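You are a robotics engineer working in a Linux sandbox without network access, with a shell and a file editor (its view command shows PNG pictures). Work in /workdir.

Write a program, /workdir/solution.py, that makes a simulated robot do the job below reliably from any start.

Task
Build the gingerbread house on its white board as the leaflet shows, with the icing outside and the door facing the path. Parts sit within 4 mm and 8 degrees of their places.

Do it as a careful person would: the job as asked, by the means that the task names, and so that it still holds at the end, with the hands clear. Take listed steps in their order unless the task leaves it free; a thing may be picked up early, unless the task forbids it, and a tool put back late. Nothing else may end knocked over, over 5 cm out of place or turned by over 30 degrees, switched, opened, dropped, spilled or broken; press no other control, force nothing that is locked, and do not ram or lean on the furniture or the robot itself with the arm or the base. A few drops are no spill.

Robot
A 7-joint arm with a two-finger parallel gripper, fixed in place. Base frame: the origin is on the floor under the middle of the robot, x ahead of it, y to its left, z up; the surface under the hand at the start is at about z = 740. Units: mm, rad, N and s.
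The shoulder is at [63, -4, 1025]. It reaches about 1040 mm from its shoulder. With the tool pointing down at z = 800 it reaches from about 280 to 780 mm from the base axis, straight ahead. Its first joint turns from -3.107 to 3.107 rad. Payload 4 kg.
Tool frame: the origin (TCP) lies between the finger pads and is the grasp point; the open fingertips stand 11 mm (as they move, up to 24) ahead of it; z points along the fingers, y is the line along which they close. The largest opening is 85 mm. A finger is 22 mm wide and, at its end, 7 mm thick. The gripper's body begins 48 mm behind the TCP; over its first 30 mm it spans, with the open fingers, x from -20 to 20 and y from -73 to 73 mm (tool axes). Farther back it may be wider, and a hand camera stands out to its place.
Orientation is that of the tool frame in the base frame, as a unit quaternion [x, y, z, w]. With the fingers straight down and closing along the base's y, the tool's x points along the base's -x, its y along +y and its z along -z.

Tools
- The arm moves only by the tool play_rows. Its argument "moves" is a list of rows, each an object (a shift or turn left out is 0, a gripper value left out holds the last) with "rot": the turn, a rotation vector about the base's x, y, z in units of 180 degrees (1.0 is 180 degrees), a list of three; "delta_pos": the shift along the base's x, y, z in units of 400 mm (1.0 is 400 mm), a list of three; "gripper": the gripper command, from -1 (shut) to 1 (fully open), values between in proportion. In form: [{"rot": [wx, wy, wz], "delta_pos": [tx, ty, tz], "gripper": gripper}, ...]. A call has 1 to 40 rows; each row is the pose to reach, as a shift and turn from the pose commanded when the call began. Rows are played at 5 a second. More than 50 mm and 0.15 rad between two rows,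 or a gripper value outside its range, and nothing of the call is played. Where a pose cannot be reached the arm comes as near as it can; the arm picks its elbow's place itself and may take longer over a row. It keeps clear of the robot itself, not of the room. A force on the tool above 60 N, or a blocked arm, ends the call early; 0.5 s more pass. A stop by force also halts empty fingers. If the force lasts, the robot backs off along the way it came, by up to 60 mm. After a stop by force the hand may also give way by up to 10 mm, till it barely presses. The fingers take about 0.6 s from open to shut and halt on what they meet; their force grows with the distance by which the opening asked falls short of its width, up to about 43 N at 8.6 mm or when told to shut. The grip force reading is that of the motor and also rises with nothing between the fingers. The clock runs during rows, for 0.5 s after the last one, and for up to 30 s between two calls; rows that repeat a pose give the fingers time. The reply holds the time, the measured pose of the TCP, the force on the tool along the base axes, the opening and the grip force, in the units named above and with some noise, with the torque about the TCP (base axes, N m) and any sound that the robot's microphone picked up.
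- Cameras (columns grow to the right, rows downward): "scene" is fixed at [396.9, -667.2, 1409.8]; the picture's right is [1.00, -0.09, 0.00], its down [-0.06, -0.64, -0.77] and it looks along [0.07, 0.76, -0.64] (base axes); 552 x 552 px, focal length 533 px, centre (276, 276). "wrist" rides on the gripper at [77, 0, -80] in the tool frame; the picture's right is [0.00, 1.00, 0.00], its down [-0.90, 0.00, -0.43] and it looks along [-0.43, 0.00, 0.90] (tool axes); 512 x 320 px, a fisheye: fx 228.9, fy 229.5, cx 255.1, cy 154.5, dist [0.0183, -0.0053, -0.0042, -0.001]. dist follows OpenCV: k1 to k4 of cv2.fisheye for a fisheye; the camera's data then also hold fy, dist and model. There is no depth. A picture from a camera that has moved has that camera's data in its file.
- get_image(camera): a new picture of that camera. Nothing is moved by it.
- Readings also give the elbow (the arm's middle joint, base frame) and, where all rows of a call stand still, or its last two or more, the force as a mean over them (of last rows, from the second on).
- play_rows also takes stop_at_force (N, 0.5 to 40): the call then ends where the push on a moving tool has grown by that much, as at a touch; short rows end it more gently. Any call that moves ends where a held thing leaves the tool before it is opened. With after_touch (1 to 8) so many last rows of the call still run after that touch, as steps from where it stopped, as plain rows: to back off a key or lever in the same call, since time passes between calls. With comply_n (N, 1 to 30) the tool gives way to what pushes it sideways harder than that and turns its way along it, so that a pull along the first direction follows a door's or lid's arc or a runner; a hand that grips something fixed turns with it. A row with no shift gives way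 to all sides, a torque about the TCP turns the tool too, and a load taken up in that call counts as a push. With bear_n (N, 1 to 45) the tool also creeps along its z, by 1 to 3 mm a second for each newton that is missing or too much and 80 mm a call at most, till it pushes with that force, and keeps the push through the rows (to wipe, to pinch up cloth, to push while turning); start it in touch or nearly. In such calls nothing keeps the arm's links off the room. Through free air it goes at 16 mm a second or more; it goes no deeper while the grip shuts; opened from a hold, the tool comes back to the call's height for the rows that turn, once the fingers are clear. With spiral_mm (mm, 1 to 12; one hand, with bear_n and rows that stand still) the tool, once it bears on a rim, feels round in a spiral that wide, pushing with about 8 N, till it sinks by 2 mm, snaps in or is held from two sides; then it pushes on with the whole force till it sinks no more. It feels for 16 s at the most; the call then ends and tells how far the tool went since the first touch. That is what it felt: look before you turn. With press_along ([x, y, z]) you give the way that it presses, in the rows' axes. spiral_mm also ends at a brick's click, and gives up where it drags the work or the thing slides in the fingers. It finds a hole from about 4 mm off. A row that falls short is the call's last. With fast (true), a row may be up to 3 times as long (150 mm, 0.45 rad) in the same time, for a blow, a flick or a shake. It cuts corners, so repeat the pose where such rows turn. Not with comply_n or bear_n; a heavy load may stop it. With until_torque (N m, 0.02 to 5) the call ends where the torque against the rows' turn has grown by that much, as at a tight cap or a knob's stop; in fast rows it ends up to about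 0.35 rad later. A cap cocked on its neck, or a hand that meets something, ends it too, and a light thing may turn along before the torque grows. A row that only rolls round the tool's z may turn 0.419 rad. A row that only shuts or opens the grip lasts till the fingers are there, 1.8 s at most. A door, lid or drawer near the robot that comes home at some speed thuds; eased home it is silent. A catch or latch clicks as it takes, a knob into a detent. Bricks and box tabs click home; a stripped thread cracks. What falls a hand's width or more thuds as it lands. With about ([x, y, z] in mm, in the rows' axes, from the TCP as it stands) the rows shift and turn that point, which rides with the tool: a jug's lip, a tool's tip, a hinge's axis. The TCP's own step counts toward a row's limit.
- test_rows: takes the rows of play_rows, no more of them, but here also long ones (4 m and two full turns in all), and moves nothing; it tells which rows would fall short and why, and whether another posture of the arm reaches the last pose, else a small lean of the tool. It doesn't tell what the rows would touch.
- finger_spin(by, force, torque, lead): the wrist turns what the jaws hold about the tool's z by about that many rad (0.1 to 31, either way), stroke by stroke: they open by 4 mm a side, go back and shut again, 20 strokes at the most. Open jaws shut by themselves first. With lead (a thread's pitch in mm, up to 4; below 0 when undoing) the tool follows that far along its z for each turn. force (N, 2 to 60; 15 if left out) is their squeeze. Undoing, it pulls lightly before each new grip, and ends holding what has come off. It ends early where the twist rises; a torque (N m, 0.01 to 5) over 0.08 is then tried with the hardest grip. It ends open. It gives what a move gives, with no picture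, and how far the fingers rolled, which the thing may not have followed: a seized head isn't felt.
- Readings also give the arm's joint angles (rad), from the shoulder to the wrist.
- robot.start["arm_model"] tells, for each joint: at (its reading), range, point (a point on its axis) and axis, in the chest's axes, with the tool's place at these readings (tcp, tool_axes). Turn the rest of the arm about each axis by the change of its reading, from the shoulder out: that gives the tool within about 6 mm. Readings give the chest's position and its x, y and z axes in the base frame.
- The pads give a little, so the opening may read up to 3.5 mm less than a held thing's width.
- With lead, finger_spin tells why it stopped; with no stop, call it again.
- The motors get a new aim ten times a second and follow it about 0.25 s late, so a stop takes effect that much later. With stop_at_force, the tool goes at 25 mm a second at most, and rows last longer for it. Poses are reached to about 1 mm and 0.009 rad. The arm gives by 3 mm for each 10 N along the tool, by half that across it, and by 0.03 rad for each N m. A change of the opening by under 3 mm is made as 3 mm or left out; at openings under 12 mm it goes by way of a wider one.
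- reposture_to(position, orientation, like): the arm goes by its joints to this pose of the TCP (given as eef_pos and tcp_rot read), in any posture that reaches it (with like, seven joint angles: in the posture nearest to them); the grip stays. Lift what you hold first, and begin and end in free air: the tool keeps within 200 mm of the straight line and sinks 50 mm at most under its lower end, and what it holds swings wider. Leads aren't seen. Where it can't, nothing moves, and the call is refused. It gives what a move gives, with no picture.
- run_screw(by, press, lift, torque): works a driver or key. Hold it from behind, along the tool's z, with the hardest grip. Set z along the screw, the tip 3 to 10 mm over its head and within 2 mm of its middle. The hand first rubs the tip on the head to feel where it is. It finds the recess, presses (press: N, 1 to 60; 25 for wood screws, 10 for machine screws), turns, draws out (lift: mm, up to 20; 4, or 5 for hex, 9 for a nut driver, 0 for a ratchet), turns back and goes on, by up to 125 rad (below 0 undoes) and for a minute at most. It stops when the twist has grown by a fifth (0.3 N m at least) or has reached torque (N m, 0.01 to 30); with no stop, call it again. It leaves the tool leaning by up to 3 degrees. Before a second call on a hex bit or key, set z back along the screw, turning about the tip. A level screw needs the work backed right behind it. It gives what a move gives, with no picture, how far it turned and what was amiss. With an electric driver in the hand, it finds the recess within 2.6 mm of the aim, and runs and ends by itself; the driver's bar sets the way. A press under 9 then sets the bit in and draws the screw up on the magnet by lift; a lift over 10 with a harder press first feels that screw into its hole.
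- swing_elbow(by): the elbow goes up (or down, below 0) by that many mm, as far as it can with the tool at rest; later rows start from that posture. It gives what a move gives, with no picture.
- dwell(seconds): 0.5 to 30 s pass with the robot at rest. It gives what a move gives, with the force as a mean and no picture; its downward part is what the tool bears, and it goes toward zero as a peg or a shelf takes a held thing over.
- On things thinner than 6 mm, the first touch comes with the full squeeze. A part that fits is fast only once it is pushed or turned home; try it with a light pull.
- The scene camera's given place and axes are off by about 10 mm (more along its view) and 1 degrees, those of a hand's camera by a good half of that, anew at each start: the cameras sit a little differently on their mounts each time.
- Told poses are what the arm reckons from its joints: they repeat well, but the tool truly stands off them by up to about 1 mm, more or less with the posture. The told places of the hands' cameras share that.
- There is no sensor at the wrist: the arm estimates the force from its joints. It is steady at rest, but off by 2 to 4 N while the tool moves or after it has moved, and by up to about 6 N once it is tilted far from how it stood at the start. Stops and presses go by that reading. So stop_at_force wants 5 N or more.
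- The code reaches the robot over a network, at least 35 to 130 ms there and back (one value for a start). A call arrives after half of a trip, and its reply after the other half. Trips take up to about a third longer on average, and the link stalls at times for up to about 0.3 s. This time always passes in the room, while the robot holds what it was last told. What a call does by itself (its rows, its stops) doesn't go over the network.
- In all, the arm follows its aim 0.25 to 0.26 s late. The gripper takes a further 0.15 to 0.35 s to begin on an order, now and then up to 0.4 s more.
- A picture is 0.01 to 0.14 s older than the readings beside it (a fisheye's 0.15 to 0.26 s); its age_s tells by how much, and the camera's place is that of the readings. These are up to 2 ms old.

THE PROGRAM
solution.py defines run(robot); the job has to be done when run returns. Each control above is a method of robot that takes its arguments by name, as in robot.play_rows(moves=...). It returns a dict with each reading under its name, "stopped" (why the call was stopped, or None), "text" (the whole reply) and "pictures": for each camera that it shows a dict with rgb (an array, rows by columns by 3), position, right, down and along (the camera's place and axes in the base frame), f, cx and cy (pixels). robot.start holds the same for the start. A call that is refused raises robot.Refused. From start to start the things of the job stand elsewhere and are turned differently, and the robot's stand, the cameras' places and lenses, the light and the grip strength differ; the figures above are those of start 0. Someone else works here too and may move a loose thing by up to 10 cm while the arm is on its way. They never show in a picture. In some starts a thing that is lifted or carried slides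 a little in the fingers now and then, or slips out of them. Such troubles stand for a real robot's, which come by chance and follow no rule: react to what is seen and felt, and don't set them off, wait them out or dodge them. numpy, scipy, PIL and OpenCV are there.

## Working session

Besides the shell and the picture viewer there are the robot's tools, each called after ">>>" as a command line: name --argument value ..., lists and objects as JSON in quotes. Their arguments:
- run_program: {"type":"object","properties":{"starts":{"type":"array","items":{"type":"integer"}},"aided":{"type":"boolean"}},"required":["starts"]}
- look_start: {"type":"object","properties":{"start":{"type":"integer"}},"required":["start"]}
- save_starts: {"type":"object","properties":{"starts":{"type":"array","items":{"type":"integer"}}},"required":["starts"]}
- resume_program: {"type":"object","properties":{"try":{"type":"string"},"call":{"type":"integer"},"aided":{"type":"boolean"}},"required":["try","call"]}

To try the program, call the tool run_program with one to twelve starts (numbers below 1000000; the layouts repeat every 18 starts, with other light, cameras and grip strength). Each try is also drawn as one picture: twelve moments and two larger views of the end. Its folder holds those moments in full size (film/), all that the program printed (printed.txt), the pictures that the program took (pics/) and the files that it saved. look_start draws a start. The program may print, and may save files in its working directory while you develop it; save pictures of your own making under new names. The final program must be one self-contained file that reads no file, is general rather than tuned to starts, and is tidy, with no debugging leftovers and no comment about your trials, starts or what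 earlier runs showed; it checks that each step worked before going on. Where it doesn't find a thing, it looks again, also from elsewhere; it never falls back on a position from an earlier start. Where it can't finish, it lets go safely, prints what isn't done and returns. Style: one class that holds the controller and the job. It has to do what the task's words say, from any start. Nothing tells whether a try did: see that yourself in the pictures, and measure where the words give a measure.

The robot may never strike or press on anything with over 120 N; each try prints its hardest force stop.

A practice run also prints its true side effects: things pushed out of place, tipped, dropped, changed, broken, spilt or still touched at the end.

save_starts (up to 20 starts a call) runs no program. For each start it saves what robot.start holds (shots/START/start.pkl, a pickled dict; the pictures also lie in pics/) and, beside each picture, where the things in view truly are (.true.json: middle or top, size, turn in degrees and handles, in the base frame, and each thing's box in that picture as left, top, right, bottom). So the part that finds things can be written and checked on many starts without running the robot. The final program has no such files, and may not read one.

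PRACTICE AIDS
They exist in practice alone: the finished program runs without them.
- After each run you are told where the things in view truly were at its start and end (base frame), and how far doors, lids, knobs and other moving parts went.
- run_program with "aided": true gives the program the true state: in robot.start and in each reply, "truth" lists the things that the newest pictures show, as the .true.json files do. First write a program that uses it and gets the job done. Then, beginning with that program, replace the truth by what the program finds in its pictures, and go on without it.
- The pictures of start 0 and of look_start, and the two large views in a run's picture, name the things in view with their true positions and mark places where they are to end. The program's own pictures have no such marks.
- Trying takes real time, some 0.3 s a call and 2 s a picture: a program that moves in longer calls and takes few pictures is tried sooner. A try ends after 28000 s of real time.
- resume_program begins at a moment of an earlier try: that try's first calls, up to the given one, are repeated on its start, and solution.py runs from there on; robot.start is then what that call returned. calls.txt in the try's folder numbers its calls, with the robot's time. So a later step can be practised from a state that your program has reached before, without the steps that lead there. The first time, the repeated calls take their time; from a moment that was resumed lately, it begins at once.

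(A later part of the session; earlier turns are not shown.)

>>> run_program --starts '[107,2,6,10,13,15]'

```text
start 107: the program ran to its end; ended at 294 s after 74 calls; force stops 0; side effects: none; picture: runs/049_start107/film.png
truly, at the start (base frame, mm): slotted house board middle [602.0, 110.0, 750.0], turned -107.0 degrees; gingerbread window gable middle [740.0, 375.0, 807.0], turned -90.0 degrees; gingerbread door gable middle [680.0, 375.0, 807.0], turned -90.0 degrees; gingerbread wall middle [620.0, 375.0, 783.0], turned -90.0 degrees; gingerbread roof middle [616.0, -282.0, 766.0], turned 76.0 degrees; gingerbread fir tree middle [500.0, 417.0, 784.0], turned -90.0 degrees; peppermint stick middle [705.0, -124.0, 781.0], turned -91.0 degrees; gingerbread wall middle [560.0, 375.0, 783.0], turned -90.0 degrees; gingerbread roof middle [463.0, -252.0, 768.0], turned -152.0 degrees; gingerbread fir tree middle [500.0, 333.0, 784.0], turned -90.0 degrees; peppermint stick middle [702.0, -244.0, 781.0], turned -91.0 degrees; gingerbread chimney middle [789.0, -42.0, 767.0], turned 155.0 degrees; roof rack middle [579.0, -180.0, 748.0], turned -91.0 degrees
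truly, at the end (base frame, mm): slotted house board middle [602.0, 110.0, 750.0], turned -107.0 degrees; gingerbread window gable middle [707.0, 375.0, 804.0], turned -93.0 degrees; gingerbread door gable middle [672.0, 375.0, 807.0], turned -90.0 degrees; gingerbread wall middle [620.0, 375.0, 783.0], turned -90.0 degrees; gingerbread roof middle [616.0, -282.0, 766.0], turned 76.0 degrees; gingerbread fir tree middle [500.0, 417.0, 784.0], turned -90.0 degrees; peppermint stick middle [705.0, -124.0, 781.0], turned -91.0 degrees; gingerbread wall middle [560.0, 375.0, 783.0], turned -90.0 degrees; gingerbread roof middle [463.0, -252.0, 768.0], turned -152.0 degrees; gingerbread fir tree middle [500.0, 333.0, 784.0], turned -90.0 degrees; peppermint stick middle [702.0, -244.0, 781.0], turned -91.0 degrees; gingerbread chimney middle [789.0, -42.0, 767.0], turned 155.0 degrees; wall rack middle [620.0, 375.0, 748.0], turned -90.0 degrees; leaflet middle [953.0, 116.0, 873.0], turned -89.0 degrees
Stopped: the arm can't take the window gable to its place. Not done: window gable, door gable, wall, wall, tree, tree, roof, roof, chimney, stick, stick.

start 2: the program ran to its end; ended at 262 s after 151 calls; force stops 0; side effects: none; picture: runs/049_start2/film.png
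truly, at the start (base frame, mm): slotted house board middle [604.0, 119.0, 750.0], turned -74.0 degrees; gingerbread window gable middle [613.0, 439.0, 807.0], turned -76.0 degrees; gingerbread door gable middle [555.0, 425.0, 807.0], turned -76.0 degrees; gingerbread wall middle [497.0, 410.0, 783.0], turned -76.0 degrees; gingerbread roof middle [552.0, -197.0, 768.0], turned 78.0 degrees; gingerbread fir tree middle [370.0, 422.0, 784.0], turned -76.0 degrees; peppermint stick middle [642.0, -143.0, 781.0], turned -88.0 degrees; gingerbread wall middle [439.0, 396.0, 783.0], turned -76.0 degrees; gingerbread roof middle [374.0, -163.0, 768.0], turned -103.0 degrees; gingerbread fir tree middle [391.0, 341.0, 784.0], turned -76.0 degrees; peppermint stick middle [646.0, -263.0, 781.0], turned -88.0 degrees; gingerbread chimney middle [706.0, -93.0, 767.0], turned -179.0 degrees; wall rack middle [497.0, 410.0, 748.0], turned -76.0 degrees
truly, at the end (base frame, mm): slotted house board middle [604.0, 119.0, 750.0], turned -74.0 degrees; gingerbread window gable middle [673.0, 138.0, 811.0], turned 106.0 degrees; gingerbread door gable middle [570.0, 110.0, 811.0], turned -75.0 degrees; gingerbread wall middle [635.0, 74.0, 787.0], turned 16.0 degrees; gingerbread roof middle [552.0, -197.0, 768.0], turned 78.0 degrees; gingerbread fir tree middle [370.0, 422.0, 784.0], turned -76.0 degrees; peppermint stick middle [642.0, -143.0, 781.0], turned -88.0 degrees; gingerbread wall middle [608.0, 173.0, 787.0], turned -164.0 degrees; gingerbread roof middle [374.0, -163.0, 768.0], turned -103.0 degrees; gingerbread fir tree middle [391.0, 341.0, 784.0], turned -76.0 degrees; peppermint stick middle [646.0, -263.0, 781.0], turned -88.0 degrees; gingerbread chimney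 middle [706.0, -93.0, 767.0], turned -179.0 degrees; leaflet middle [859.0, 131.0, 873.0], turned -90.0 degrees; wall rack middle [497.0, 410.0, 748.0], turned -76.0 degrees; roof rack middle [519.0, -207.0, 748.0], turned -88.0 degrees
Stopped: enough. Not done: tree, tree, roof, roof, chimney, stick, stick.

start 6: the program ran to its end; ended at 219 s after 132 calls; force stops 0; side effects: none; picture: runs/049_start6/film.png
truly, at the start (base frame, mm): slotted house board middle [508.0, 28.0, 750.0], turned 19.0 degrees; gingerbread window gable middle [639.0, 370.0, 807.0], turned -79.0 degrees; gingerbread door gable middle [580.0, 358.0, 807.0], turned -79.0 degrees; gingerbread wall middle [521.0, 346.0, 783.0], turned -79.0 degrees; gingerbread roof middle [573.0, -258.0, 768.0], turned -87.0 degrees; gingerbread fir tree middle [395.0, 364.0, 784.0], turned -79.0 degrees; peppermint stick middle [655.0, -193.0, 781.0], turned -87.0 degrees; gingerbread wall middle [462.0, 335.0, 783.0], turned -79.0 degrees; gingerbread roof middle [427.0, -283.0, 768.0], turned -27.0 degrees; gingerbread fir tree middle [412.0, 282.0, 784.0], turned -79.0 degrees; peppermint stick middle [662.0, -313.0, 781.0], turned -87.0 degrees; gingerbread chimney middle [781.0, -188.0, 767.0], turned -11.0 degrees; roof rack middle [533.0, -260.0, 748.0], turned -87.0 degrees
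truly, at the end (base frame, mm): slotted house board middle [508.0, 28.0, 750.0], turned 19.0 degrees; gingerbread window gable middle [485.0, 96.0, 811.0], turned -161.0 degrees; gingerbread door gable middle [520.0, -6.0, 811.0], turned 19.0 degrees; gingerbread wall middle [551.0, 61.0, 787.0], turned 109.0 degrees; gingerbread roof middle [573.0, -258.0, 768.0], turned -87.0 degrees; gingerbread fir tree middle [395.0, 364.0, 784.0], turned -79.0 degrees; peppermint stick middle [655.0, -193.0, 781.0], turned -87.0 degrees; gingerbread wall middle [454.0, 28.0, 787.0], turned -71.0 degrees; gingerbread roof middle [427.0, -283.0, 768.0], turned -27.0 degrees; gingerbread fir tree middle [411.0, 282.0, 784.0], turned -79.0 degrees; peppermint stick middle [662.0, -313.0, 781.0], turned -87.0 degrees; gingerbread chimney middle [781.0, -188.0, 767.0], turned -11.0 degrees; roof rack middle [533.0, -260.0, 748.0], turned -87.0 degrees; leaflet middle [856.0, 175.0, 873.0], turned -75.0 degrees; wall rack middle [521.0, 346.0, 748.0], turned -79.0 degrees
Stopped: enough. Not done: tree, tree, roof, roof, chimney, stick, stick.

start 10: the program ran to its end; ended at 240 s after 134 calls; force stops 0; side effects: none; picture: runs/049_start10/film.png
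truly, at the start (base frame, mm): slotted house board middle [534.0, 77.0, 750.0], turned -5.0 degrees; gingerbread window gable middle [674.0, 384.0, 807.0], turned -101.0 degrees; gingerbread door gable middle [615.0, 396.0, 807.0], turned -101.0 degrees; gingerbread wall middle [556.0, 407.0, 783.0], turned -101.0 degrees; gingerbread roof middle [594.0, -193.0, 768.0], turned -91.0 degrees; gingerbread fir tree middle [447.0, 472.0, 784.0], turned -101.0 degrees; peppermint stick middle [680.0, -134.0, 781.0], turned -91.0 degrees; gingerbread wall middle [498.0, 419.0, 783.0], turned -101.0 degrees; gingerbread roof middle [444.0, -196.0, 768.0], turned -26.0 degrees; gingerbread fir tree middle [430.0, 390.0, 784.0], turned -101.0 degrees; peppermint stick middle [678.0, -254.0, 781.0], turned -91.0 degrees; gingerbread chimney middle [749.0, -77.0, 767.0], turned -95.0 degrees; roof rack middle [554.0, -192.0, 748.0], turned -91.0 degrees; leaflet middle [885.0, 202.0, 873.0], turned -94.0 degrees; wall rack middle [556.0, 407.0, 748.0], turned -101.0 degrees
truly, at the end (base frame, mm): slotted house board middle [534.0, 77.0, 750.0], turned -5.0 degrees; gingerbread window gable middle [540.0, 149.0, 811.0], turned 175.0 degrees; gingerbread door gable middle [531.0, 42.0, 811.0], turned -4.0 degrees; gingerbread wall middle [484.0, 100.0, 787.0], turned -95.0 degrees; gingerbread roof middle [594.0, -193.0, 768.0], turned -91.0 degrees; gingerbread fir tree middle [447.0, 472.0, 784.0], turned -101.0 degrees; peppermint stick middle [680.0, -134.0, 781.0], turned -91.0 degrees; gingerbread wall middle [587.0, 91.0, 787.0], turned 85.0 degrees; gingerbread roof middle [444.0, -196.0, 768.0], turned -26.0 degrees; gingerbread fir tree middle [431.0, 389.0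, 784.0], turned -101.0 degrees; peppermint stick middle [678.0, -254.0, 781.0], turned -91.0 degrees; gingerbread chimney middle [749.0, -77.0, 767.0], turned -95.0 degrees; roof rack middle [554.0, -192.0, 748.0], turned -91.0 degrees; leaflet middle [885.0, 202.0, 873.0], turned -94.0 degrees; wall rack middle [557.0, 407.0, 748.0], turned -101.0 degrees
Stopped: enough. Not done: tree, tree, roof, roof, chimney, stick, stick.

start 13: the program ran to its end; ended at 234 s after 133 calls; force stops 0; side effects: none; picture: runs/049_start13/film.png
truly, at the start (base frame, mm): slotted house board middle [586.0, 123.0, 750.0], turned -9.0 degrees; gingerbread window gable middle [594.0, 368.0, 807.0], turned -88.0 degrees; gingerbread door gable middle [534.0, 366.0, 807.0], turned -88.0 degrees; gingerbread wall middle [474.0, 364.0, 783.0], turned -88.0 degrees; gingerbread roof middle [561.0, -144.0, 768.0], turned -98.0 degrees; gingerbread fir tree middle [353.0, 402.0, 784.0], turned -88.0 degrees; peppermint stick middle [653.0, -95.0, 781.0], turned -98.0 degrees; gingerbread wall middle [414.0, 362.0, 783.0], turned -88.0 degrees; gingerbread roof middle [420.0, -112.0, 768.0], turned 6.0 degrees; gingerbread fir tree middle [356.0, 318.0, 784.0], turned -88.0 degrees; peppermint stick middle [637.0, -214.0, 781.0], turned -98.0 degrees; gingerbread chimney middle [766.0, -171.0, 767.0], turned 125.0 degrees; roof rack middle [521.0, -139.0, 748.0], turned -98.0 degrees; wall rack middle [474.0, 364.0, 748.0], turned -88.0 degrees
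truly, at the end (base frame, mm): slotted house board middle [586.0, 123.0, 750.0], turned -9.0 degrees; gingerbread window gable middle [598.0, 194.0, 811.0], turned 171.0 degrees; gingerbread door gable middle [580.0, 88.0, 811.0], turned -9.0 degrees; gingerbread wall middle [640.0, 132.0, 787.0], turned 81.0 degrees; gingerbread roof middle [561.0, -144.0, 768.0], turned -98.0 degrees; gingerbread fir tree middle [353.0, 402.0, 784.0], turned -88.0 degrees; peppermint stick middle [653.0, -95.0, 781.0], turned -98.0 degrees; gingerbread wall middle [538.0, 149.0, 787.0], turned -99.0 degrees; gingerbread roof middle [420.0, -112.0, 768.0], turned 6.0 degrees; gingerbread fir tree middle [356.0, 318.0, 784.0], turned -88.0 degrees; peppermint stick middle [637.0, -214.0, 781.0], turned -98.0 degrees; gingerbread chimney middle [766.0, -171.0, 767.0], turned 125.0 degrees; leaflet middle [854.0, 109.0, 873.0], turned -92.0 degrees; roof rack middle [521.0, -139.0, 748.0], turned -98.0 degrees; wall rack middle [474.0, 364.0, 748.0], turned -88.0 degrees
Stopped: enough. Not done: tree, tree, roof, roof, chimney, stick, stick.

start 15: the program ran to its end; ended at 237 s after 137 calls; force stops 0; side effects: none; picture: runs/049_start15/film.png
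truly, at the start (base frame, mm): slotted house board middle [654.0, -10.0, 750.0], turned -3.0 degrees; gingerbread window gable middle [714.0, 239.0, 807.0], turned -117.0 degrees; gingerbread door gable middle [661.0, 266.0, 807.0], turned -117.0 degrees; gingerbread wall middle [607.0, 292.0, 783.0], turned -117.0 degrees; gingerbread roof middle [655.0, -230.0, 768.0], turned -91.0 degrees; gingerbread fir tree middle [519.0, 384.0, 784.0], turned -117.0 degrees; peppermint stick middle [741.0, -172.0, 781.0], turned -91.0 degrees; gingerbread wall middle [553.0, 319.0, 783.0], turned -117.0 degrees; gingerbread roof middle [498.0, -293.0, 768.0], turned 55.0 degrees; gingerbread fir tree middle [481.0, 309.0, 784.0], turned -117.0 degrees; peppermint stick middle [738.0, -292.0, 781.0], turned -91.0 degrees; gingerbread chimney middle [833.0, -188.0, 767.0], turned 59.0 degrees; wall rack middle [607.0, 292.0, 748.0], turned -117.0 degrees
truly, at the end (base frame, mm): slotted house board middle [654.0, -10.0, 750.0], turned -3.0 degrees; gingerbread window gable middle [659.0, 62.0, 811.0], turned 177.0 degrees; gingerbread door gable middle [653.0, -45.0, 811.0], turned -3.0 degrees; gingerbread wall middle [604.0, 11.0, 787.0], turned -93.0 degrees; gingerbread roof middle [655.0, -230.0, 768.0], turned -91.0 degrees; gingerbread fir tree middle [519.0, 384.0, 784.0], turned -117.0 degrees; peppermint stick middle [741.0, -172.0, 781.0], turned -91.0 degrees; gingerbread wall middle [707.0, 5.0, 787.0], turned 87.0 degrees; gingerbread roof middle [498.0, -293.0, 768.0], turned 55.0 degrees; gingerbread fir tree middle [481.0, 309.0, 784.0], turned -117.0 degrees; peppermint stick middle [738.0, -292.0, 781.0], turned -91.0 degrees; gingerbread chimney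 middle [833.0, -188.0, 767.0], turned 59.0 degrees; roof rack middle [615.0, -229.0, 748.0], turned -91.0 degrees; leaflet middle [950.0, 70.0, 873.0], turned -90.0 degrees; wall rack middle [607.0, 292.0, 748.0], turned -117.0 degrees
Stopped: enough. Not done: tree, tree, roof, roof, chimney, stick, stick.
```

```bash
cd /workdir && cut -c1-220 runs/049_start107/dev.txt | head -120; cat runs/049_start107/calls.txt | sed -n 20,80p | cut -c1-200
```

```text
#0 c2 t=3 find wrist real=3 q=[ 2.1 -0.4  1.1  1.9  0.6  1.4  1.8]
   search board 1.00 0.70 [ 603.94  113.98  757.78    0.02    0.11 -106.87]
   search leaflet 0.61 0.72 [853.13 111.82 740.4    0.    -0.01 -84.71]
#1 c4 t=8 calibrate wrist real=7 q=[ 3.1 -0.6  2.   1.8  0.9  1.2  1.3]
   calibrate wrist [1.   0.91] [-2.09  3.81 -1.04  0.07 -0.66 -0.11] [ 603.97  105.64  760.      0.      0.   -107.13]
#2 c7 t=18 calibrate wrist real=14 q=[ 2.9 -0.8  2.3  1.5  0.6  1.1 -0.4]
   calibrate wrist [1.  0.9 1. ] [-0.08  1.   -3.19  0.   -0.5   0.06] [ 602.48  109.8   760.      0.      0.   -107.14]
#3 c10 t=28 calibrate wrist real=21 q=[ 2.5 -0.5  2.6  1.8  0.   0.8 -1.9]
   calibrate wrist [1.   0.9  1.   0.93] [-0.5  -0.07 -3.32 -0.14 -0.39 -0.16] [ 603.    110.13  760.      0.      0.   -106.9 ]
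#4 c12 t=32 survey wrist real=24 q=[ 1.7 -0.2  2.6  1.6 -0.1  1.3 -1.9]
   search roof 0.88 0.89 [ 616.9  -279.84  753.81    1.56   -9.7    75.88]
   search roof 0.84 0.89 [ 463.3  -252.99  755.82   -1.14   -0.28 -152.1 ]
   search tray 0.75 0.83 [ 578.56 -180.72  756.38   -0.     -0.05  -91.87]
   search chimney 0.89 0.97 [789.36 -41.65 739.97   0.01   0.01 -25.35]
#5 c14 t=40 survey wrist real=37 q=[ 2.6 -0.4  2.2  1.5  0.1  1.3 -2.2]
   search rack 0.81 0.68 [620.03 375.11 755.29  -0.02  -0.01 -89.92]
   survey [ 0.28 -0.99 -2.97 -0.23 -0.53 -0.06]
   carry window gable 58.93 [  6.    -0.   100.39 180.    30.    -0.  ] [671.21  88.93 759.69  -0.28  -0.15  72.98]
   short None [-0.4 -1.5  1.1] [-30.58 -30.88 106.6   -2.37  -4.48  -4.66]
   short None [-0.2 -1.9  1.8] [-30.35 -29.57 105.48  -2.53  -4.48  -4.62]
   unwind [ 479.57    0.29 1049.65  179.76    0.08  -90.16] [ 2.28 -0.83  1.42  1.55  0.82  1.7  -2.37] 1050.00
   unwound [ 480.37   -1.11 1049.65 -179.84    0.    -90.  ] [ 0.    0.27  0.01  1.53 -0.    1.34 -1.56]
#6 c30 t=74 approach wrist real=60 q=[ 0.3  1.2 -0.1  0.3 -0.4  1.4 -1.9]
   choose tree [nan] False [ 0.32  0.22 -0.21 -0.53  0.07  0.06]
   track rack 0.73 0.84 [ 0.51 -0.47 -0.89  0.06 -0.1   0.2 ]
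   choose window gable [0.64] False [-0.02  0.12 -0.01  0.03 -0.06 -0.14]
#7 c33 t=78 reach wrist real=63 q=[ 0.3  1.3 -0.1  0.4 -0.4  1.3 -1.8]
   choose tree [nan] False [ 0.16 -0.05 -0.05  0.06  0.02  0.02]
   track rack 0.72 0.88 [-0.11 -0.27  0.51  0.02 -0.06 -0.06]
   gripped window gable 6.80 40.40 [ 0.81 -0.22  0.46 -0.37  0.1  -0.18]
#8 c35 t=80 grip wrist real=66 q=[ 0.3  1.3 -0.1  0.4 -0.4  1.3 -1.8]
#9 c37 t=82 take wrist real=69 q=[ 0.3  1.3 -0.1  0.3 -0.4  1.4 -1.8]
   side 0.74 [  5.67   7.13 -12.15   0.28  -0.52   0.78]
   choose window gable [0.73] False [ 1.74 -0.7   0.14 -0.14 -0.31  0.63]
   TEXT 39 stopped in row 4: the held thing left the tool; the commanded pose is now the measured one
   short stopped in row 4: the held thing left the tool; the commanded pose is now the measured one [0.8 0.1 1.7] [ 194.08   52.06  -79.04  -51.42   16.96 -113.88]
#11 c40 t=84 approach wrist real=73 q=[ 0.3  1.1 -0.1  0.3 -0.4  1.5 -1.9]
   dropped window gable
#12 c43 t=89 recover wrist real=77 q=[ 0.3  0.9  0.   0.8 -0.2  1.4 -2. ]
   choose window gable [0.08 0.11 0.34 0.11 0.11 0.1  0.1 ] False [-1.92 -0.78 -0.37 10.52 -2.95 -0.6 ]
   track rack 0.76 0.60 [-0.63  0.12 -0.7  -0.12  0.03  0.11]
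   side 0.75 [  9.43   8.09 -16.27   0.33  -0.75   0.84]
   choose window gable [0.08 0.13 0.19 0.1  0.12 0.08 0.1 ] False [ 1.3  -1.47  3.59 10.66  1.89 -0.44]
   choose door gable [0.33 0.58 0.75 0.32 0.36 0.43 0.47] True [ 0.27 -0.08  0.72  8.48 -0.45  0.53]
   choose wall [0.79] False [-0.19 -0.08  0.23 -0.09 -0.01  0.04]
   choose wall [0.79] False [ 0.01  0.16  0.16 -0.18  0.09  0.04]
   choose tree [0.52 0.6  0.61] False [-2.27 -0.85 -2.24  0.39  0.01  0.11]
   choose tree [0.71] False [-0.39 -0.48 -0.46  0.   -0.09  0.17]
   present window gable 0.22 0.39 [-0.17 -0.66 -0.01 -0.08 -0.04 -0.17]
#14 c46 t=94 recover wrist real=83 q=[-0.1  0.4  0.2  1.6 -0.3  1.  -2. ]
   choose window gable [0.07 0.08 0.07 0.11 0.07 0.07 0.07] False [ 0.15  0.21  3.23 -6.   -2.2   0.22]
   track board 0.68 0.60 [ 1.21 -0.04  0.37 -0.3  -0.05  0.05]
   side 0.79 [ 11.45   7.35 -16.93   0.3   -0.84   0.86]
   choose window gable [0.07 0.07 0.06 0.11 0.07 0.09 0.06] False [ 0.82  0.07  2.46 -5.6  -0.39  0.14]
   present window gable 0.14 0.36 [-0.24 -0.06 -0.08  0.48 -0.08 -0.1 ]
#16 c49 t=98 rummage wrist real=87 q=[-0.2  0.7 -0.1  1.2 -0.5  1.3 -1.6]
#17 c53 t=117 rummage wrist real=98 q=[ 0.8  0.7 -0.7  1.2  1.   1.4  1.3]
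   track board 0.97 0.54 [-2.63 -2.23  0.01  0.11 -0.14 -0.32]
   choose door gable [0.75] False [ 0.   -0.03 -0.07  0.34 -0.1   0.04]
   choose tree [nan] False [-0.93 -0.43 -0.17  1.08 -0.16  0.05]
   track rack 0.85 0.74 [ 0.84  0.63 -0.37 -0.08  0.07 -0.07]
   track tray 0.75 0.67 [-0.66 -0.53 -1.47  0.06  0.07  0.23]
   side 0.82 [  6.42   7.61 -13.17   0.29  -0.57   0.8 ]
   guess window gable 0.68 0.65 -3.46 [714.4  298.67 819.79 -54.93  53.07  61.42]
   guess window gable 0.46 0.63 -3.43 [699.82 283.52 851.8  116.78 -55.52 170.43]
   guess window gable 0.44 0.57 -3.45 [ 692.6   297.26  858.81 -133.28   47.42  -28.48]
   guess window gable 0.45 0.61 -3.43 [ 673.07  363.78  821.7   -99.14  -72.84 -144.44]
   guess window gable 0.37 0.65 9.54 [720.46 296.53 801.79  33.65  -4.22 -97.29]
   guess window gable 0.36 0.65 10.00 [677.53 270.23 863.55 136.52 -37.08 115.32]
   guess window gable 0.47 0.50 -3.46 [712.04 327.11 803.16  28.73 -14.26 -78.59]
   guess window gable 0.55 0.69 -7.49 [692.56 419.48 820.29 129.85  34.49  54.96]
   guess window gable 0.55 0.65 -25.77 [755.55 449.05 733.07 -46.17 -17.38 106.92]
   guess window gable 0.63 0.62 -3.35 [ 714.54  299.67  819.9    53.5   -51.51 -115.78]
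   guess window gable 0.58 0.65 -5.71 [738.69 399.59 765.89 -42.05 -16.55 105.04]
   guess window gable 0.54 0.51 -3.37 [710.19 327.26 805.25  28.12 -16.81 -80.82]
   guess window gable 0.46 0.66 -5.09 [778.72 412.87 766.44 -71.06  22.11  99.53]
   guess window gable 0.54 0.74 -3.44 [711.8  417.94 796.72  69.2   25.41 -18.07]
   guess window gable 0.39 0.68 -3.36 [742.41 388.97 775.16  48.29 -21.33 -82.86]
   guess window gable 0.50 0.41 -3.46 [738.96 410.61 780.47  61.71  13.02 -36.66]
   guess window gable 0.43 0.62 -6.74 [748.61 415.48 761.56  44.25  18.17 -62.35]
   guess window gable 0.25 0.64 -0.16 [640.51 428.28 854.51  -4.48 -70.48   4.88]
   guess window gable 0.27 0.51 -3.33 [647.51 435.17 858.42 162.98 -59.31   3.52]
   guess window gable 0.40 0.64 -7.71 [741.05 424.92 759.9   45.98 -11.55 -69.45]
   guess window gable 0.42 0.57 -13.36 [836.9  386.62 742.11  75.78  12.76 -35.28]
   guess window gable 0.38 0.71 -3.38 [724.97 362.66 797.71 -80.59  36.97  33.86]
   guess window gable 0.38 0.76 -3.49 [667.02 425.89 812.52  79.7   46.86  30.64]
   guess window gable 0.23 0.35 8.19 [ 666.08  431.43  853.32 -147.85  -49.14  -28.54]
   guess window gable 0.67 0.65 -3.45 [714.5  299.78 820.04 -53.89  51.52  64.1 ]
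   guess window gable 0.66 0.65 -3.33 [714.87 299.31 819.28 -53.29  51.67  64.32]
   guess window gable 0.66 0.65 -3.36 [715.06 299.32 818.83 -52.62  51.35  65.07]
   guess window gable 0.66 0.65 -3.49 [714.53 299.72 819.96 -53.73  51.55  64.17]
   guess window gable 0.64 0.66 -3.41 [714.07 299.55 820.45 -55.26  52.5   61.79]
   guess window gable 0.67 0.64 -3.44 [715.19 299.28 818.51 -52.58  51.58  64.86]
   guess window gable 0.65 0.65 -3.42 [715.   299.44 818.97 -52.68  51.39  65.05]
   guess window gable 0.66 0.65 -3.42 [714.77 299.56 819.5  -53.26  51.55  64.48]
   guess window gable 0.67 0.64 -3.32 [714.48 298.78 819.49 -54.4   53.07  61.79]
   guess window gable 0.66 0.64 -3.48 [715.01 299.48 818.92 -52.54  51.31  65.26]
   iced window gable [714.4  298.67 819.79 -54.93  53.07  61.42] 19.79
   iced window gable [ 714.4   298.67  819.79   54.93  -53.07 -118.58] 17.49
   tumbled window gable None 1.33 0.68
#19 c56 t=153 rummage wrist real=159 q=[ 0.3  0.9 -0.5  0.9  0.6  1.6  0.9]
#20 c59 t=165 rummage wrist real=166 q=[-0.3  0.8 -0.1  0.9 -0.1  1.6 -1.1]
   track board 0.99 0.67 [ 2.88  3.63  0.44 -0.1   0.11  0.28]
   choose door gable [nan] False [ 0. -0.  0.  0. -0.  0.]
   track rack 0.92 0.74 [-0.22  0.14  0.71 -0.09 -0.03 -0.03]
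   track tray 0.68 0.81 [-1.39  0.43  0.05  0.02  0.08 -0.43]
   side 0.81 [ 10.78   5.91 -15.94   0.25  -0.8    0.94]
   guess window gable 0.23 0.35 -7.90 [ 612.7   -70.05  774.82   65.86   42.55 -127.73]
   guess window gable 0.38 0.56 -29.14 [ 575.11 -113.56  721.33   42.88    4.29 -177.7 ]
   guess window gable 0.41 0.60 -30.34 [ 565.23 -115.45  723.51   52.59   11.67 -170.47]
   guess window gable 0.30 0.60 -18.20 [ 632.44 -127.53  732.29  -61.19   -6.93    4.23]
   guess window gable 0.36 0.59 -8.00 [ 500.08  -68.94  778.6  -106.7    24.09 -107.59]
   guess window gable 0.25 0.46 -12.90 [ 599.94  -31.12  798.98 -128.19   21.47 -163.8 ]
   guess window gable 0.36 0.54 -34.66 [587.47 -79.16 745.67  73.96 -43.54 101.99]
   guess window gable 0.34 0.57 -12.94 [ 560.05  -39.08  786.28 -120.64  -10.91  167.33]
   guess window gable 0.34 0.55 -10.23 [693.81 -64.64 763.18  92.38  30.71 -79.75]
   guess window gable 0.37 0.53 -23.06 [578.53 -43.38 784.53 125.63   0.44  -6.19]
   guess window gable 0.39 0.60 -17.79 [ 614.75 -119.44  738.58  -64.35  -14.     20.39]
   guess window gable 0.26 0.45 -7.80 [ 585.02  -26.53  799.59 -119.79  -21.11  138.58]
   guess window gable 0.13 0.52 28.68 [ 478.26   94.7   819.21  -55.3    36.55 -131.97]
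20 57.8 s reposture_to
21 59.1 s reposture_to
22 60.5 s reposture_to
23 61.7 s reposture_to
24 63.2 s reposture_to
25 64.5 s reposture_to
26 65.8 s reposture_to
27 67.5 s reposture_to
28 68.8 s reposture_to
29 73.7 s play_rows
30 73.7 s get_image
31 75.0 s play_rows
32 77.8 s play_rows
33 77.8 s get_image
34 80.2 s play_rows
35 80.2 s get_image
36 81.8 s play_rows
37 81.9 s get_image
38 81.9 s get_image
39 84.3 s play_rows
40 84.3 s get_image
41 86.7 s play_rows
42 89.2 s play_rows
43 89.2 s get_image
44 89.7 s get_image
45 94.5 s play_rows
46 94.5 s get_image
47 95.0 s get_image
48 98.3 s play_rows
49 98.4 s get_image
50 107.1 s play_rows
51 115.7 s play_rows
52 117.4 s play_rows
53 117.5 s get_image
54 117.8 s get_image
55 153.0 s play_rows
56 153.0 s get_image
57 161.8 s play_rows
58 165.1 s play_rows
59 165.2 s get_image
60 165.5 s get_image
61 198.8 s play_rows
62 198.9 s get_image
63 207.8 s play_rows
64 211.1 s play_rows
65 211.2 s get_image
66 211.3 s get_image
67 247.5 s play_rows
68 247.5 s get_image
69 256.2 s play_rows
70 261.2 s play_rows
71 261.2 s get_image
72 261.5 s get_image
73 293.4 s play_rows
74 293.5 s get_image
```

View /workdir/runs/049_start107/film.png

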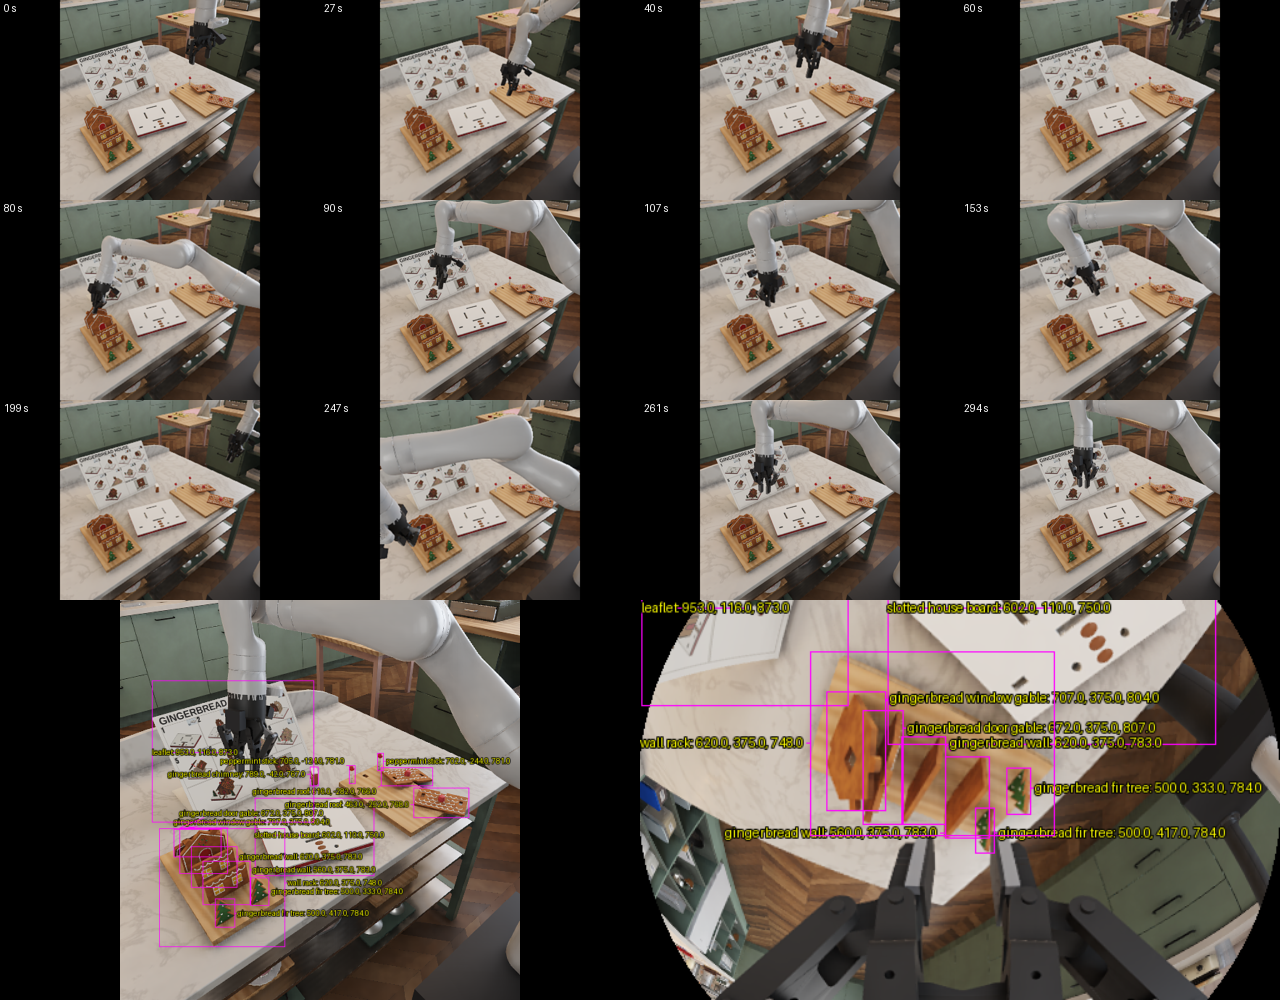

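```bash
cd /workdir && grep -v guess runs/049_start107/dev.txt | cut -c1-200 | sed -n 62,140p; sed -n 700,1000p ginger.py
```

```text
   track tray 0.75 0.67 [-0.66 -0.53 -1.47  0.06  0.07  0.23]
   side 0.82 [  6.42   7.61 -13.17   0.29  -0.57   0.8 ]
   iced window gable [714.4  298.67 819.79 -54.93  53.07  61.42] 19.79
   iced window gable [ 714.4   298.67  819.79   54.93  -53.07 -118.58] 17.49
   tumbled window gable None 1.33 0.68
#19 c56 t=153 rummage wrist real=159 q=[ 0.3  0.9 -0.5  0.9  0.6  1.6  0.9]
#20 c59 t=165 rummage wrist real=166 q=[-0.3  0.8 -0.1  0.9 -0.1  1.6 -1.1]
   track board 0.99 0.67 [ 2.88  3.63  0.44 -0.1   0.11  0.28]
   choose door gable [nan] False [ 0. -0.  0.  0. -0.  0.]
   track rack 0.92 0.74 [-0.22  0.14  0.71 -0.09 -0.03 -0.03]
   track tray 0.68 0.81 [-1.39  0.43  0.05  0.02  0.08 -0.43]
   side 0.81 [ 10.78   5.91 -15.94   0.25  -0.8    0.94]
   iced window gable [ 500.08  -68.94  778.6  -106.7    24.09 -107.59] -29.10
   iced window gable [500.08 -68.94 778.6  106.7  -24.09  72.41] -16.05
   tumbled window gable None 0.05 0.36
#22 c62 t=199 rummage wrist real=231 q=[-0.8  0.8  0.1  1.  -0.3  1.5 -1.2]
#23 c65 t=211 rummage wrist real=238 q=[-0.5  0.8 -0.5  0.9  0.4  1.4  0.9]
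   track board 0.99 0.61 [ 0.26  0.42 -0.37 -0.   -0.06 -0.  ]
   track rack 0.00 0.00 [ 0.   -0.    0.83  0.06  0.02  0.  ]
   choose stick [0.85] False [ 0.07 -0.08 -0.01  1.22  1.02 -0.  ]
   track tray 0.68 0.84 [ 0.15  1.79  1.79  0.16 -0.05  0.03]
   side 0.79 [ 12.36   7.05 -16.43   0.32  -0.89   0.97]
   iced window gable [ 494.42 -360.99  833.46  132.49   20.13 -107.78] -38.21
   iced window gable [ 494.42 -360.99  833.46 -132.49  -20.13   72.22] -64.77
   tumbled window gable None 0.89 0.27
#25 c68 t=248 rummage wrist real=295 q=[ 0.8  0.9 -0.6  0.7  0.7  1.7  1.1]
#26 c71 t=261 rummage wrist real=303 q=[ 0.2  0.9 -0.2  0.7 -0.1  1.6 -1.4]
   track board 1.00 0.76 [-2.18 -1.43 -0.58 -0.    0.02  0.02]
   choose door gable [0.62] False [-0.04 -0.25 -0.01 -0.16 -0.01 -0.08]
   track rack 0.86 0.71 [-0.71 -0.41 -0.37  0.16  0.04  0.13]
   track tray 0.00 0.00 [ 0.   -0.   -0.25 -0.16 -0.02  0.  ]
   side 0.82 [ 10.19   8.58 -16.23   0.37  -0.8    0.88]
   iced window gable [737.95 374.64 761.86  36.28   1.91 -92.82] 52.85
   iced window gable [737.95 374.64 761.86 -36.28  -1.91  87.18] 18.20
   tumbled window gable [737.95 374.64 761.86  36.28   1.91 -92.82] 1.47 0.84
Stopped: the arm can't take the window gable to its place.
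Not done: window gable, door gable, wall, wall, tree, tree, roof, roof, chimney, stick, stick.
#28 c74 t=293 run scene real=356 q=[ 0.2  0.9 -0.2  0.6 -0.1  1.7 -1.4]
        """Points that should show the thing's colours, or lie just beside it, with their colours and weights."""
        family = self.family(thing)
        points = np.vstack([placed(self.where(kin, picture), kin.shape.probes[::1 if kin is thing else 3])
                            for kin in family])
        pixels = project(picture, points)
        seen = self.expect(picture, pixels, family if alone else None)
        own = np.isin(seen.owner, [kin.number for kin in family])
        beside = ~own & (seen.colour != thing.colour) & (thing.colour != WHITE)
        keep = (own | beside) & (seen.colour != HIDDEN) & (alone | in_view(picture, pixels))
        points, colours = np.where(own[:, None], seen.points, points)[keep], np.where(own, seen.colour, PLAIN)[keep]
        weights = np.bincount(colours, minlength=1)[colours] ** -0.5
        return points, colours, weights / (weights.sum() + 1e-9)

    def colour_maps(self, picture, thing):
        maps = picture.maps.copy()
        maps[..., PLAIN] = (1 - maps[..., thing.colour]) * (0.5 + 0.5 * maps[..., [WHITE, WOOD]].max(2))
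        return maps

    def likeness(self, picture, thing):
        """How well the picture's colours bear out where the thing is thought to be, from 0 to 1."""
        points, colours, weights = self.probe(picture, thing, False)
        column, row = project(picture, points).round().astype(int).T
        return self.colour_maps(picture, thing)[row, column, colours] @ weights * min((colours != PLAIN).sum() / 40, 1)

    def unexplained(self, picture, thing):
        """Colour maps in which to look for a thing, with what the other things account for toned down."""
        before, thing.local = thing.local, None
        maps = self.colour_maps(picture, thing)
        grid = np.stack(np.meshgrid(np.arange(0, maps.shape[1], 2.0), np.arange(0, maps.shape[0], 2.0)), -1)
        seen = self.expect(picture, grid.reshape(-1, 2))
        known = np.where(thing.tumbled & (seen.owner == self.leaflet.number), INK, seen.colour).reshape(grid.shape[:2])
        known = np.where(in_view(picture, grid, 0), known, HIDDEN).repeat(2, 0).repeat(2, 1)
        for colour in (GINGER, RED, INK, WOOD):
            taken = np.isin(known, (GINGER, RED, INK, WOOD) if colour == INK else (colour, INK))
            maps[cv2.dilate(taken.astype(np.uint8), np.ones((3, 3))) > 0, colour] *= 0.3
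        maps[known == HIDDEN] = 0.35
        thing.local = before
        return maps

    def candidates(self, picture, maps, thing, rest, centre, span, count):
        """The poses, within a span of a centre, at which the thing best fits the picture's colours."""
        cell = np.clip(thing.shape.radius / 35, 2.5, 4)
        inner = (np.array(span) / cell).astype(int)
        border = int((thing.shape.radius + np.linalg.norm(thing.shape.centre) + 20) / cell)
        xs, ys = (centre[k] + cell * np.arange(-inner[k] - border, inner[k] + border + 1) for k in (0, 1))
        pixels, layers, found, apart = {}, {}, [], max(12, thing.shape.radius / 6)
        yaws = (-130, -50) if thing is self.leaflet else (0, 360)
        for yaw in np.arange(*yaws, min(np.degrees(11 / thing.shape.radius), 15)):
            thing.local = pose(centre[0], centre[1], yaw=yaw) @ rest
            score = np.zeros(2 * inner + 1, np.float32)
            for point, colour, weight in zip(*self.probe(picture, thing, True)):
                storey = round((point[2] - rest[2, 3]) / (2 * cell))
                if storey not in pixels:
                    plane = np.stack(np.broadcast_arrays(xs[:, None], ys, rest[2, 3] + storey * 2 * cell), -1)
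                    pixels[storey] = project(picture, plane).astype(np.float32)
                if (storey, colour) not in layers:
                    layers[storey, colour] = cv2.GaussianBlur(cv2.remap(
                        maps[..., colour], pixels[storey], None, cv2.INTER_LINEAR, borderValue=0.35), (0, 0), 0.6)
                i, j = np.clip(((point[:2] - centre[:2]) / cell).round().astype(int) + border, 0, 2 * border)
                score += np.float32(weight) * layers[storey, colour][i:i + score.shape[0], j:j + score.shape[1]]
            for _ in range(3):
                i, j = np.unravel_index(score.argmax(), score.shape)
                found.append((score[i, j], pose(xs[i + border], ys[j + border], yaw=yaw) @ rest))
                score[max(i - 8, 0):i + 9, max(j - 8, 0):j + 9] = 0
        best = []
        for _, frame in sorted(found, key=lambda entry: -entry[0]):
            if len(best) < count and not any(near(frame, other, apart, 23) for other in best):
                best.append(frame)
        return best

    def spread(self, thing):
        """How far a loose thing may be from where it is thought to be: it gets moved along what it rests on."""
        if thing.tumbled:
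            up = np.abs(thing.local[2, :3])
            return np.r_[0.5 + 6 * np.sqrt(1.001 - up ** 2), 0.2 + 5 * up]
        return SPREADS.get(thing.name, [8, 8, 1, 0.1, 0.1, 5])

    def support(self, pictures, part, others):
        """The share of a part's marks that the pictures bear out, of those that would tell other poses from its own."""
        motions, met, total = np.array([offset(part.anchor, other) for other in others]).T, 0, 0
        for marks in filter(None, (self.marks(picture, [part], 2) for picture in pictures)):
            weight = marks.trust * np.minimum((self.levers(marks, part) @ motions / 4) ** 2, 1).mean(1)
            met += weight @ (marks.merit * np.exp(-0.5 * (marks.spot / marks.leeway[:, None] / 0.8) ** 2)).max(1)
            total += weight.sum()
        return met / (total + 1) if total > (2 if part.parent is self.hand else 7) else np.nan

    def choose(self, pictures, part, others, spread, *extra):
        """Moves a part's anchor to one of some other poses, if the pictures clearly speak for that."""
        trials, before = [], [item.local for item, _ in extra]
        for start in [part.anchor] + others:
            part.local = start
            self.fit(pictures, [(part, np.hypot(spread, ASTRAY) if trials else spread), *extra],
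                     (7, 4, 2) if part.name == "roof" else (5, 3, 2))
            trials.append((self.support(pictures, part, others), part.local))
            for (item, _), local in zip(extra, before):
                item.local = local
            if not trials[0][0] < 0.6:
                break
        share, local = max(trials, key=lambda trial: np.nan_to_num(trial[0]))
        moved = share > max(trials[0][0] + 0.2, 0.42) and np.isfinite(trials[0][0])
        moved |= part.parent is self.hand and share > 0.55 and np.linalg.norm(offset(part.anchor, local)[[0, 2]]) > 2.5
        self.say("choose", part, [trial[0] for trial in trials], moved, offset(part.anchor, local))
        part.local = part.anchor = local if moved else part.anchor

    def review(self, pictures, part):
        """Finds how a part stands in its seat: it may lean, or not be right down."""
        self.choose(pictures, part, [part.seat @ upset for upset in [np.eye(4)] + part.upsets], part.play)
        if rise(part.seat, part.anchor) < -1.5:
            part.local = part.anchor = part.seat

    def present(self, part):
        """Tells whether the last picture, and one from the side, show a part at its seat."""
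        pictures = [self.picture] + self.side_view()
        for other in self.family(part.parent)[1:]:
            self.review(pictures, other)
        share, likeness = self.fit([self.picture], [(part, part.play)], (5, 3, 2))[0], self.likeness(self.picture, part)
        self.say("present", part, share, likeness, offset(part.seat, part.local))
        points, colours, _ = self.probe(self.picture, part, False)
        column, row = project(self.picture, points[colours == RED]).round().astype(int).T
        part.local = part.anchor
        if share + likeness > 1 and (part.name != "stick" or self.picture.maps[row, column, RED].sum() > 20):
            part.lost = None
        return part.lost is None

    def track(self, picture, thing, side=()):
        """Refines the pose of a loose thing and its parts; if the picture doesn't show it there, says so."""
        family = self.family(thing)
        before = [(kin.local, kin.anchor) for kin in family]
        if thing.name not in KINDS:
            thing.local = levelled(thing.local, (thing.local[2, 3] + TABLE + thing.height) / 2)
        share = self.fit([picture, *side], [(thing, self.spread(thing))], (8, 4, 2))[0]
        for part in family[1:] if share > 0.3 else []:
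            anchor, upsets = part.anchor, [part.seat @ upset for upset in part.upsets]
            if self.misplaced(part) or self.support([picture], part, upsets) < 0.35:
                self.review([picture], part)
            if part.anchor is not anchor:
                share = self.fit([picture], [(thing, self.spread(thing))], (4, 2))[0]
        likeness = max(self.likeness(view, thing) for view in (picture, *side))
        self.say("track", thing, share, likeness, offset(before[0][0], thing.local))
        outlined = share > 0.5 or (thing.tumbled and share + likeness > 1.2)
        if (outlined or likeness > 0.93) and (likeness > 0.35 or share > 0.85) and share + likeness > 1.05:
            return True
        for kin, poses in zip(family, before):
            kin.local, kin.anchor = poses
        return False

    def side_view(self):
        """A picture of the scene camera, lined up with the things on the table; none if that fails."""
        picture, eye = self.look("scene"), self.eyes["scene"]
        for spread, reaches in (([2, 2, 2, 0.1, 0.1, 0.1], (3, 2)), ([10, 10, 15, 1, 1, 1], (24, 14, 8, 4, 2, 2))):
            share = self.fit([picture], [(eye, spread)], reaches)[0]
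            self.say("side", share, eye.local)
            if share > 0.62:
                return [picture]
            eye.local = np.eye(4)
        return []

    def check_hold(self, part):
        """Finds how a part lies in the fingers; it may have slid, and swung if it is held off its middle."""
        fall, spread = unit(-self.picture.tool[2, :3] * [1, 0, 1]), np.array(part.grasp.slack)
        self.pinch.local = pose(y=0.33 * max(self.reply["gripper_force"], 0) ** (2 / 3))
        pinch, pads = (self.pinch, [0, 1, 0, 0, 0, 0]), part.grasp.pads
        if part.lifted:
            lever = np.cross(placed(part.anchor, part.shape.centre) - pads[:3, 3], fall)[1]
            slides = [pose(*fall * length) @ pads @ pose(pitch=turn) @ np.linalg.inv(pads) @ part.anchor
                      for length in (4, 8, 13, 19, 26) for turn in {0, 7 * np.sign(lever) * (abs(lever) > 15)}]
            before = np.linalg.inv(pads) @ part.anchor
            self.choose([self.picture] + self.side_view(), part, slides, spread + 0.5 * (spread > 0), pinch)
            slide = offset(pads, part.anchor @ np.linalg.inv(before))
            part.local = part.anchor = pads @ nudge(slide * (1 if part.name == "roof" else FLAT_SLIDE)) @ before
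            spread[:3] = np.hypot(spread[:3] / 2, 1.5 * fall @ part.anchor[:3, :3])
        self.fit([self.picture], [(part, spread), pinch], (7, 4, 2) if part.name == "roof" else (5, 3, 2))

    def check(self, loose):
        """Takes a picture; tells whether a held part is still held, and a loose thing still in its place."""
        self.picture, part = self.look(), self.held()
        if part and self.reply["finger_gap"] < part.grasp.width - 3.3:
            self.say("dropped", part)
            part.lost = placed(self.where(part), part.shape.centre)
            part.parent = part.local = None
            return False
        unclear = loose and (loose.tumbled or loose is self.chimney
                             or (self.probe(self.picture, loose, False)[1] != PLAIN).sum() < 40)
        found = loose is None or self.track(self.picture, loose, self.side_view() if unclear else [])
        if part:
            self.check_hold(part)
        return found

    def search(self, picture, thing, centre, span, doubt=1):
        """Looks for a loose thing in a picture, and puts it at the best place if that is sure."""
        before, trials, maps = thing.local, [], self.unexplained(picture, thing)
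        for frame in self.candidates(picture, maps, thing, pose(z=TABLE + thing.height), centre, span, 6):
            thing.local, spread = frame, self.spread(thing)
            spread[2] = max(spread[2], doubt)
            share = self.fit([picture], [(thing, spread)], (7, 4, 2))[0]
            points, colours, weights = self.probe(picture, thing, True)
            column, row = np.clip(project(picture, points).round().astype(int), 0, np.array(maps.shape[1::-1]) - 1).T
            likeness = np.where(in_view(picture, project(picture, points)), maps[row, column, colours], 0.35) @ weights
            trials.append((share, likeness, thing.local))
        share, likeness, frame = max(trials, key=lambda trial: trial[0] + trial[1])
        self.say("search", thing, share, likeness, frame)
        sure = min(share - SURE.get(thing.name, 0.6), likeness - 0.45) > max(0.6 - likeness, 0)
        thing.local = frame if sure else before
        return sure

    def say(self, *words):
        pass

    def hidden(self, part, camera):
        """The share of a part that other things hide from a camera."""
        points, behind = placed(self.where(part), part.shape.probes[::10]), False
        for thing in self.things:
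            if thing is not part and self.where(thing) is not None:
                ends = placed(np.linalg.inv(self.where(thing)), np.vstack([camera[:3, 3], points]))
                behind |= cast(thing.shape, ends[0], ends[1:] - ends[0])[0] < 1
        return np.mean(behind)

    def viewpoint(self, spot, height, roll=None, subject=None):
        """Takes the wrist camera to where it sees a spot on the table, and a part there, from some height."""
        options, roll = [], self.reply["joint angles"][6] if roll is None else roll
        for yaw, tilt in itertools.product(range(0, 360, 15), (0, -15, -30, 15)):
            tool = pose(yaw=yaw) @ pose(pitch=tilt) @ DOWN
            camera = tool @ CAMERA
            tool[:3, 3] = np.r_[spot[:2], TABLE] + camera[:3, 2] * height / camera[2, 2] - camera[:3, 3]
            if np.isfinite(strain(tool)) and (self.leaflet.local is not None or tool[0, 3] < 640):
                price = strain(tool) + 15 * abs(arm_joints(tool)[6] - roll) + abs(tilt + 10) / 2
                options.append((price + (150 * self.hidden(subject, tool @ CAMERA) if subject else 0), tool))
        points = self.obstacles()
        for _, tool in sorted(options, key=lambda option: option[0]):
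            if self.room(tool, points, self.reply["finger_gap"], self.held()) > 30:
                return self.travel(tool)
        return False

    def find(self, thing, doubt=1):
        """Looks for a loose thing that isn't where it was thought to be: near there first, then all over."""
        if thing.tumbled:
            return self.rummage(thing, placed(thing.local, thing.shape.centre))
        stack = [other for other in self.roofs + [self.tray]
                 if other.parent is None and other.local is not None and not other.tumbled]

        def views():
            if thing.local is not None:
                yield thing.local[:2, 3], 330
            yield from ((np.array(spot), 400) for spot in SURVEY)
            before = thing.local
            if self.search(self.look("scene"), thing, np.array(SURVEY[0]), (350, 550), 12):
                spot, thing.local = thing.local[:2, 3], before
                yield from ((spot, height) for height in (330, 250))

        for spot, height in views():
            self.viewpoint(spot, height)
            picture = self.look()
            group = [thing]
            if thing in stack:
                group = [other for other in stack if other is thing or not self.track(picture, other)]
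            if thing in self.search_all(picture, group, spot, doubt):
                return picture
            if thing.local is not None and self.track(picture, thing):
                return picture
        if thing.name in KINDS and thing.local is not None:
            return self.rummage(thing, thing.local[:3, 3])
        raise RuntimeError(f"the {thing.name} is nowhere to be seen")

    def rummage(self, part, lost):
        """Looks for a part that may lie in any way, from two sides: where it was lost, and then elsewhere."""
        part.parent, part.tumbled = None, True
        for spot in [lost[:2]] + [np.array(spot) for spot in SURVEY]:
            part.local, roll = None, np.copysign(1.1, self.reply["joint angles"][6])
            pictures = [self.look() for side in (1, -1) if self.viewpoint(spot, 290, roll * side)]
            for holder in (self.board, self.rack, self.tray) if pictures else ():
                self.track(pictures[-1], holder)
            if pictures and self.search_tumbled(pictures, self.side_view(), part, spot):
                return pictures[-1]
        raise RuntimeError(f"the {part.name} has fallen and is nowhere to be seen")

    def search_tumbled(self, pictures, side, part, spot):
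        """Looks for a part in every attitude, and puts it at the pose that all the pictures bear out, if any."""
        turns = [pose(roll=roll) @ pose(yaw=spin) for roll in range(0, 181, 30)
                 for spin in np.arange(0, 360, 360 / max(4 * round(3 * np.sin(np.radians(roll))), 1))
                 if spin == 0 or part.name != "stick"]
        trials, freedom = [], np.r_[np.ones(5), part.name != "stick"]

        def weigh(frame):
            part.local = frame
            share = self.fit(pictures + side, [(part, 12 * freedom)], (10, 7, 4, 3, 2))[0]
            likeness = np.mean([self.likeness(other, part) for other in pictures])
            self.say("guess", part, share, likeness, self.clearance(part), part.local)
            return share + likeness - max(abs(self.clearance(part)) - 3.5, 0) / 5, share, part.local

        for picture in pictures:
            others, guesses = [other for other in pictures + side if other is not picture], []
            maps = self.unexplained(picture, part)
            for rest in [resting(part.shape, turn, TABLE + 8) for turn in turns]:
                for part.local in self.candidates(picture, maps, part, rest, spot, (150, 150), 5):
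                    share = self.fit([picture], [(part, 8 * freedom)], (6, 3, 2))[0]
                    guesses.append((share + self.likeness(picture, part), part.local))
            for _, part.local in sorted(guesses, key=lambda guess: -guess[0])[:12]:
                ray = unit(placed(part.local, part.shape.centre) - (picture.told @ picture.eye.local)[:3, 3])
                depths = []
                for part.local in [pose(*ray * step) @ part.local for step in range(-70, 41, 5)]:
                    depths.append((sum(self.likeness(other, part) for other in others), part.local))
```

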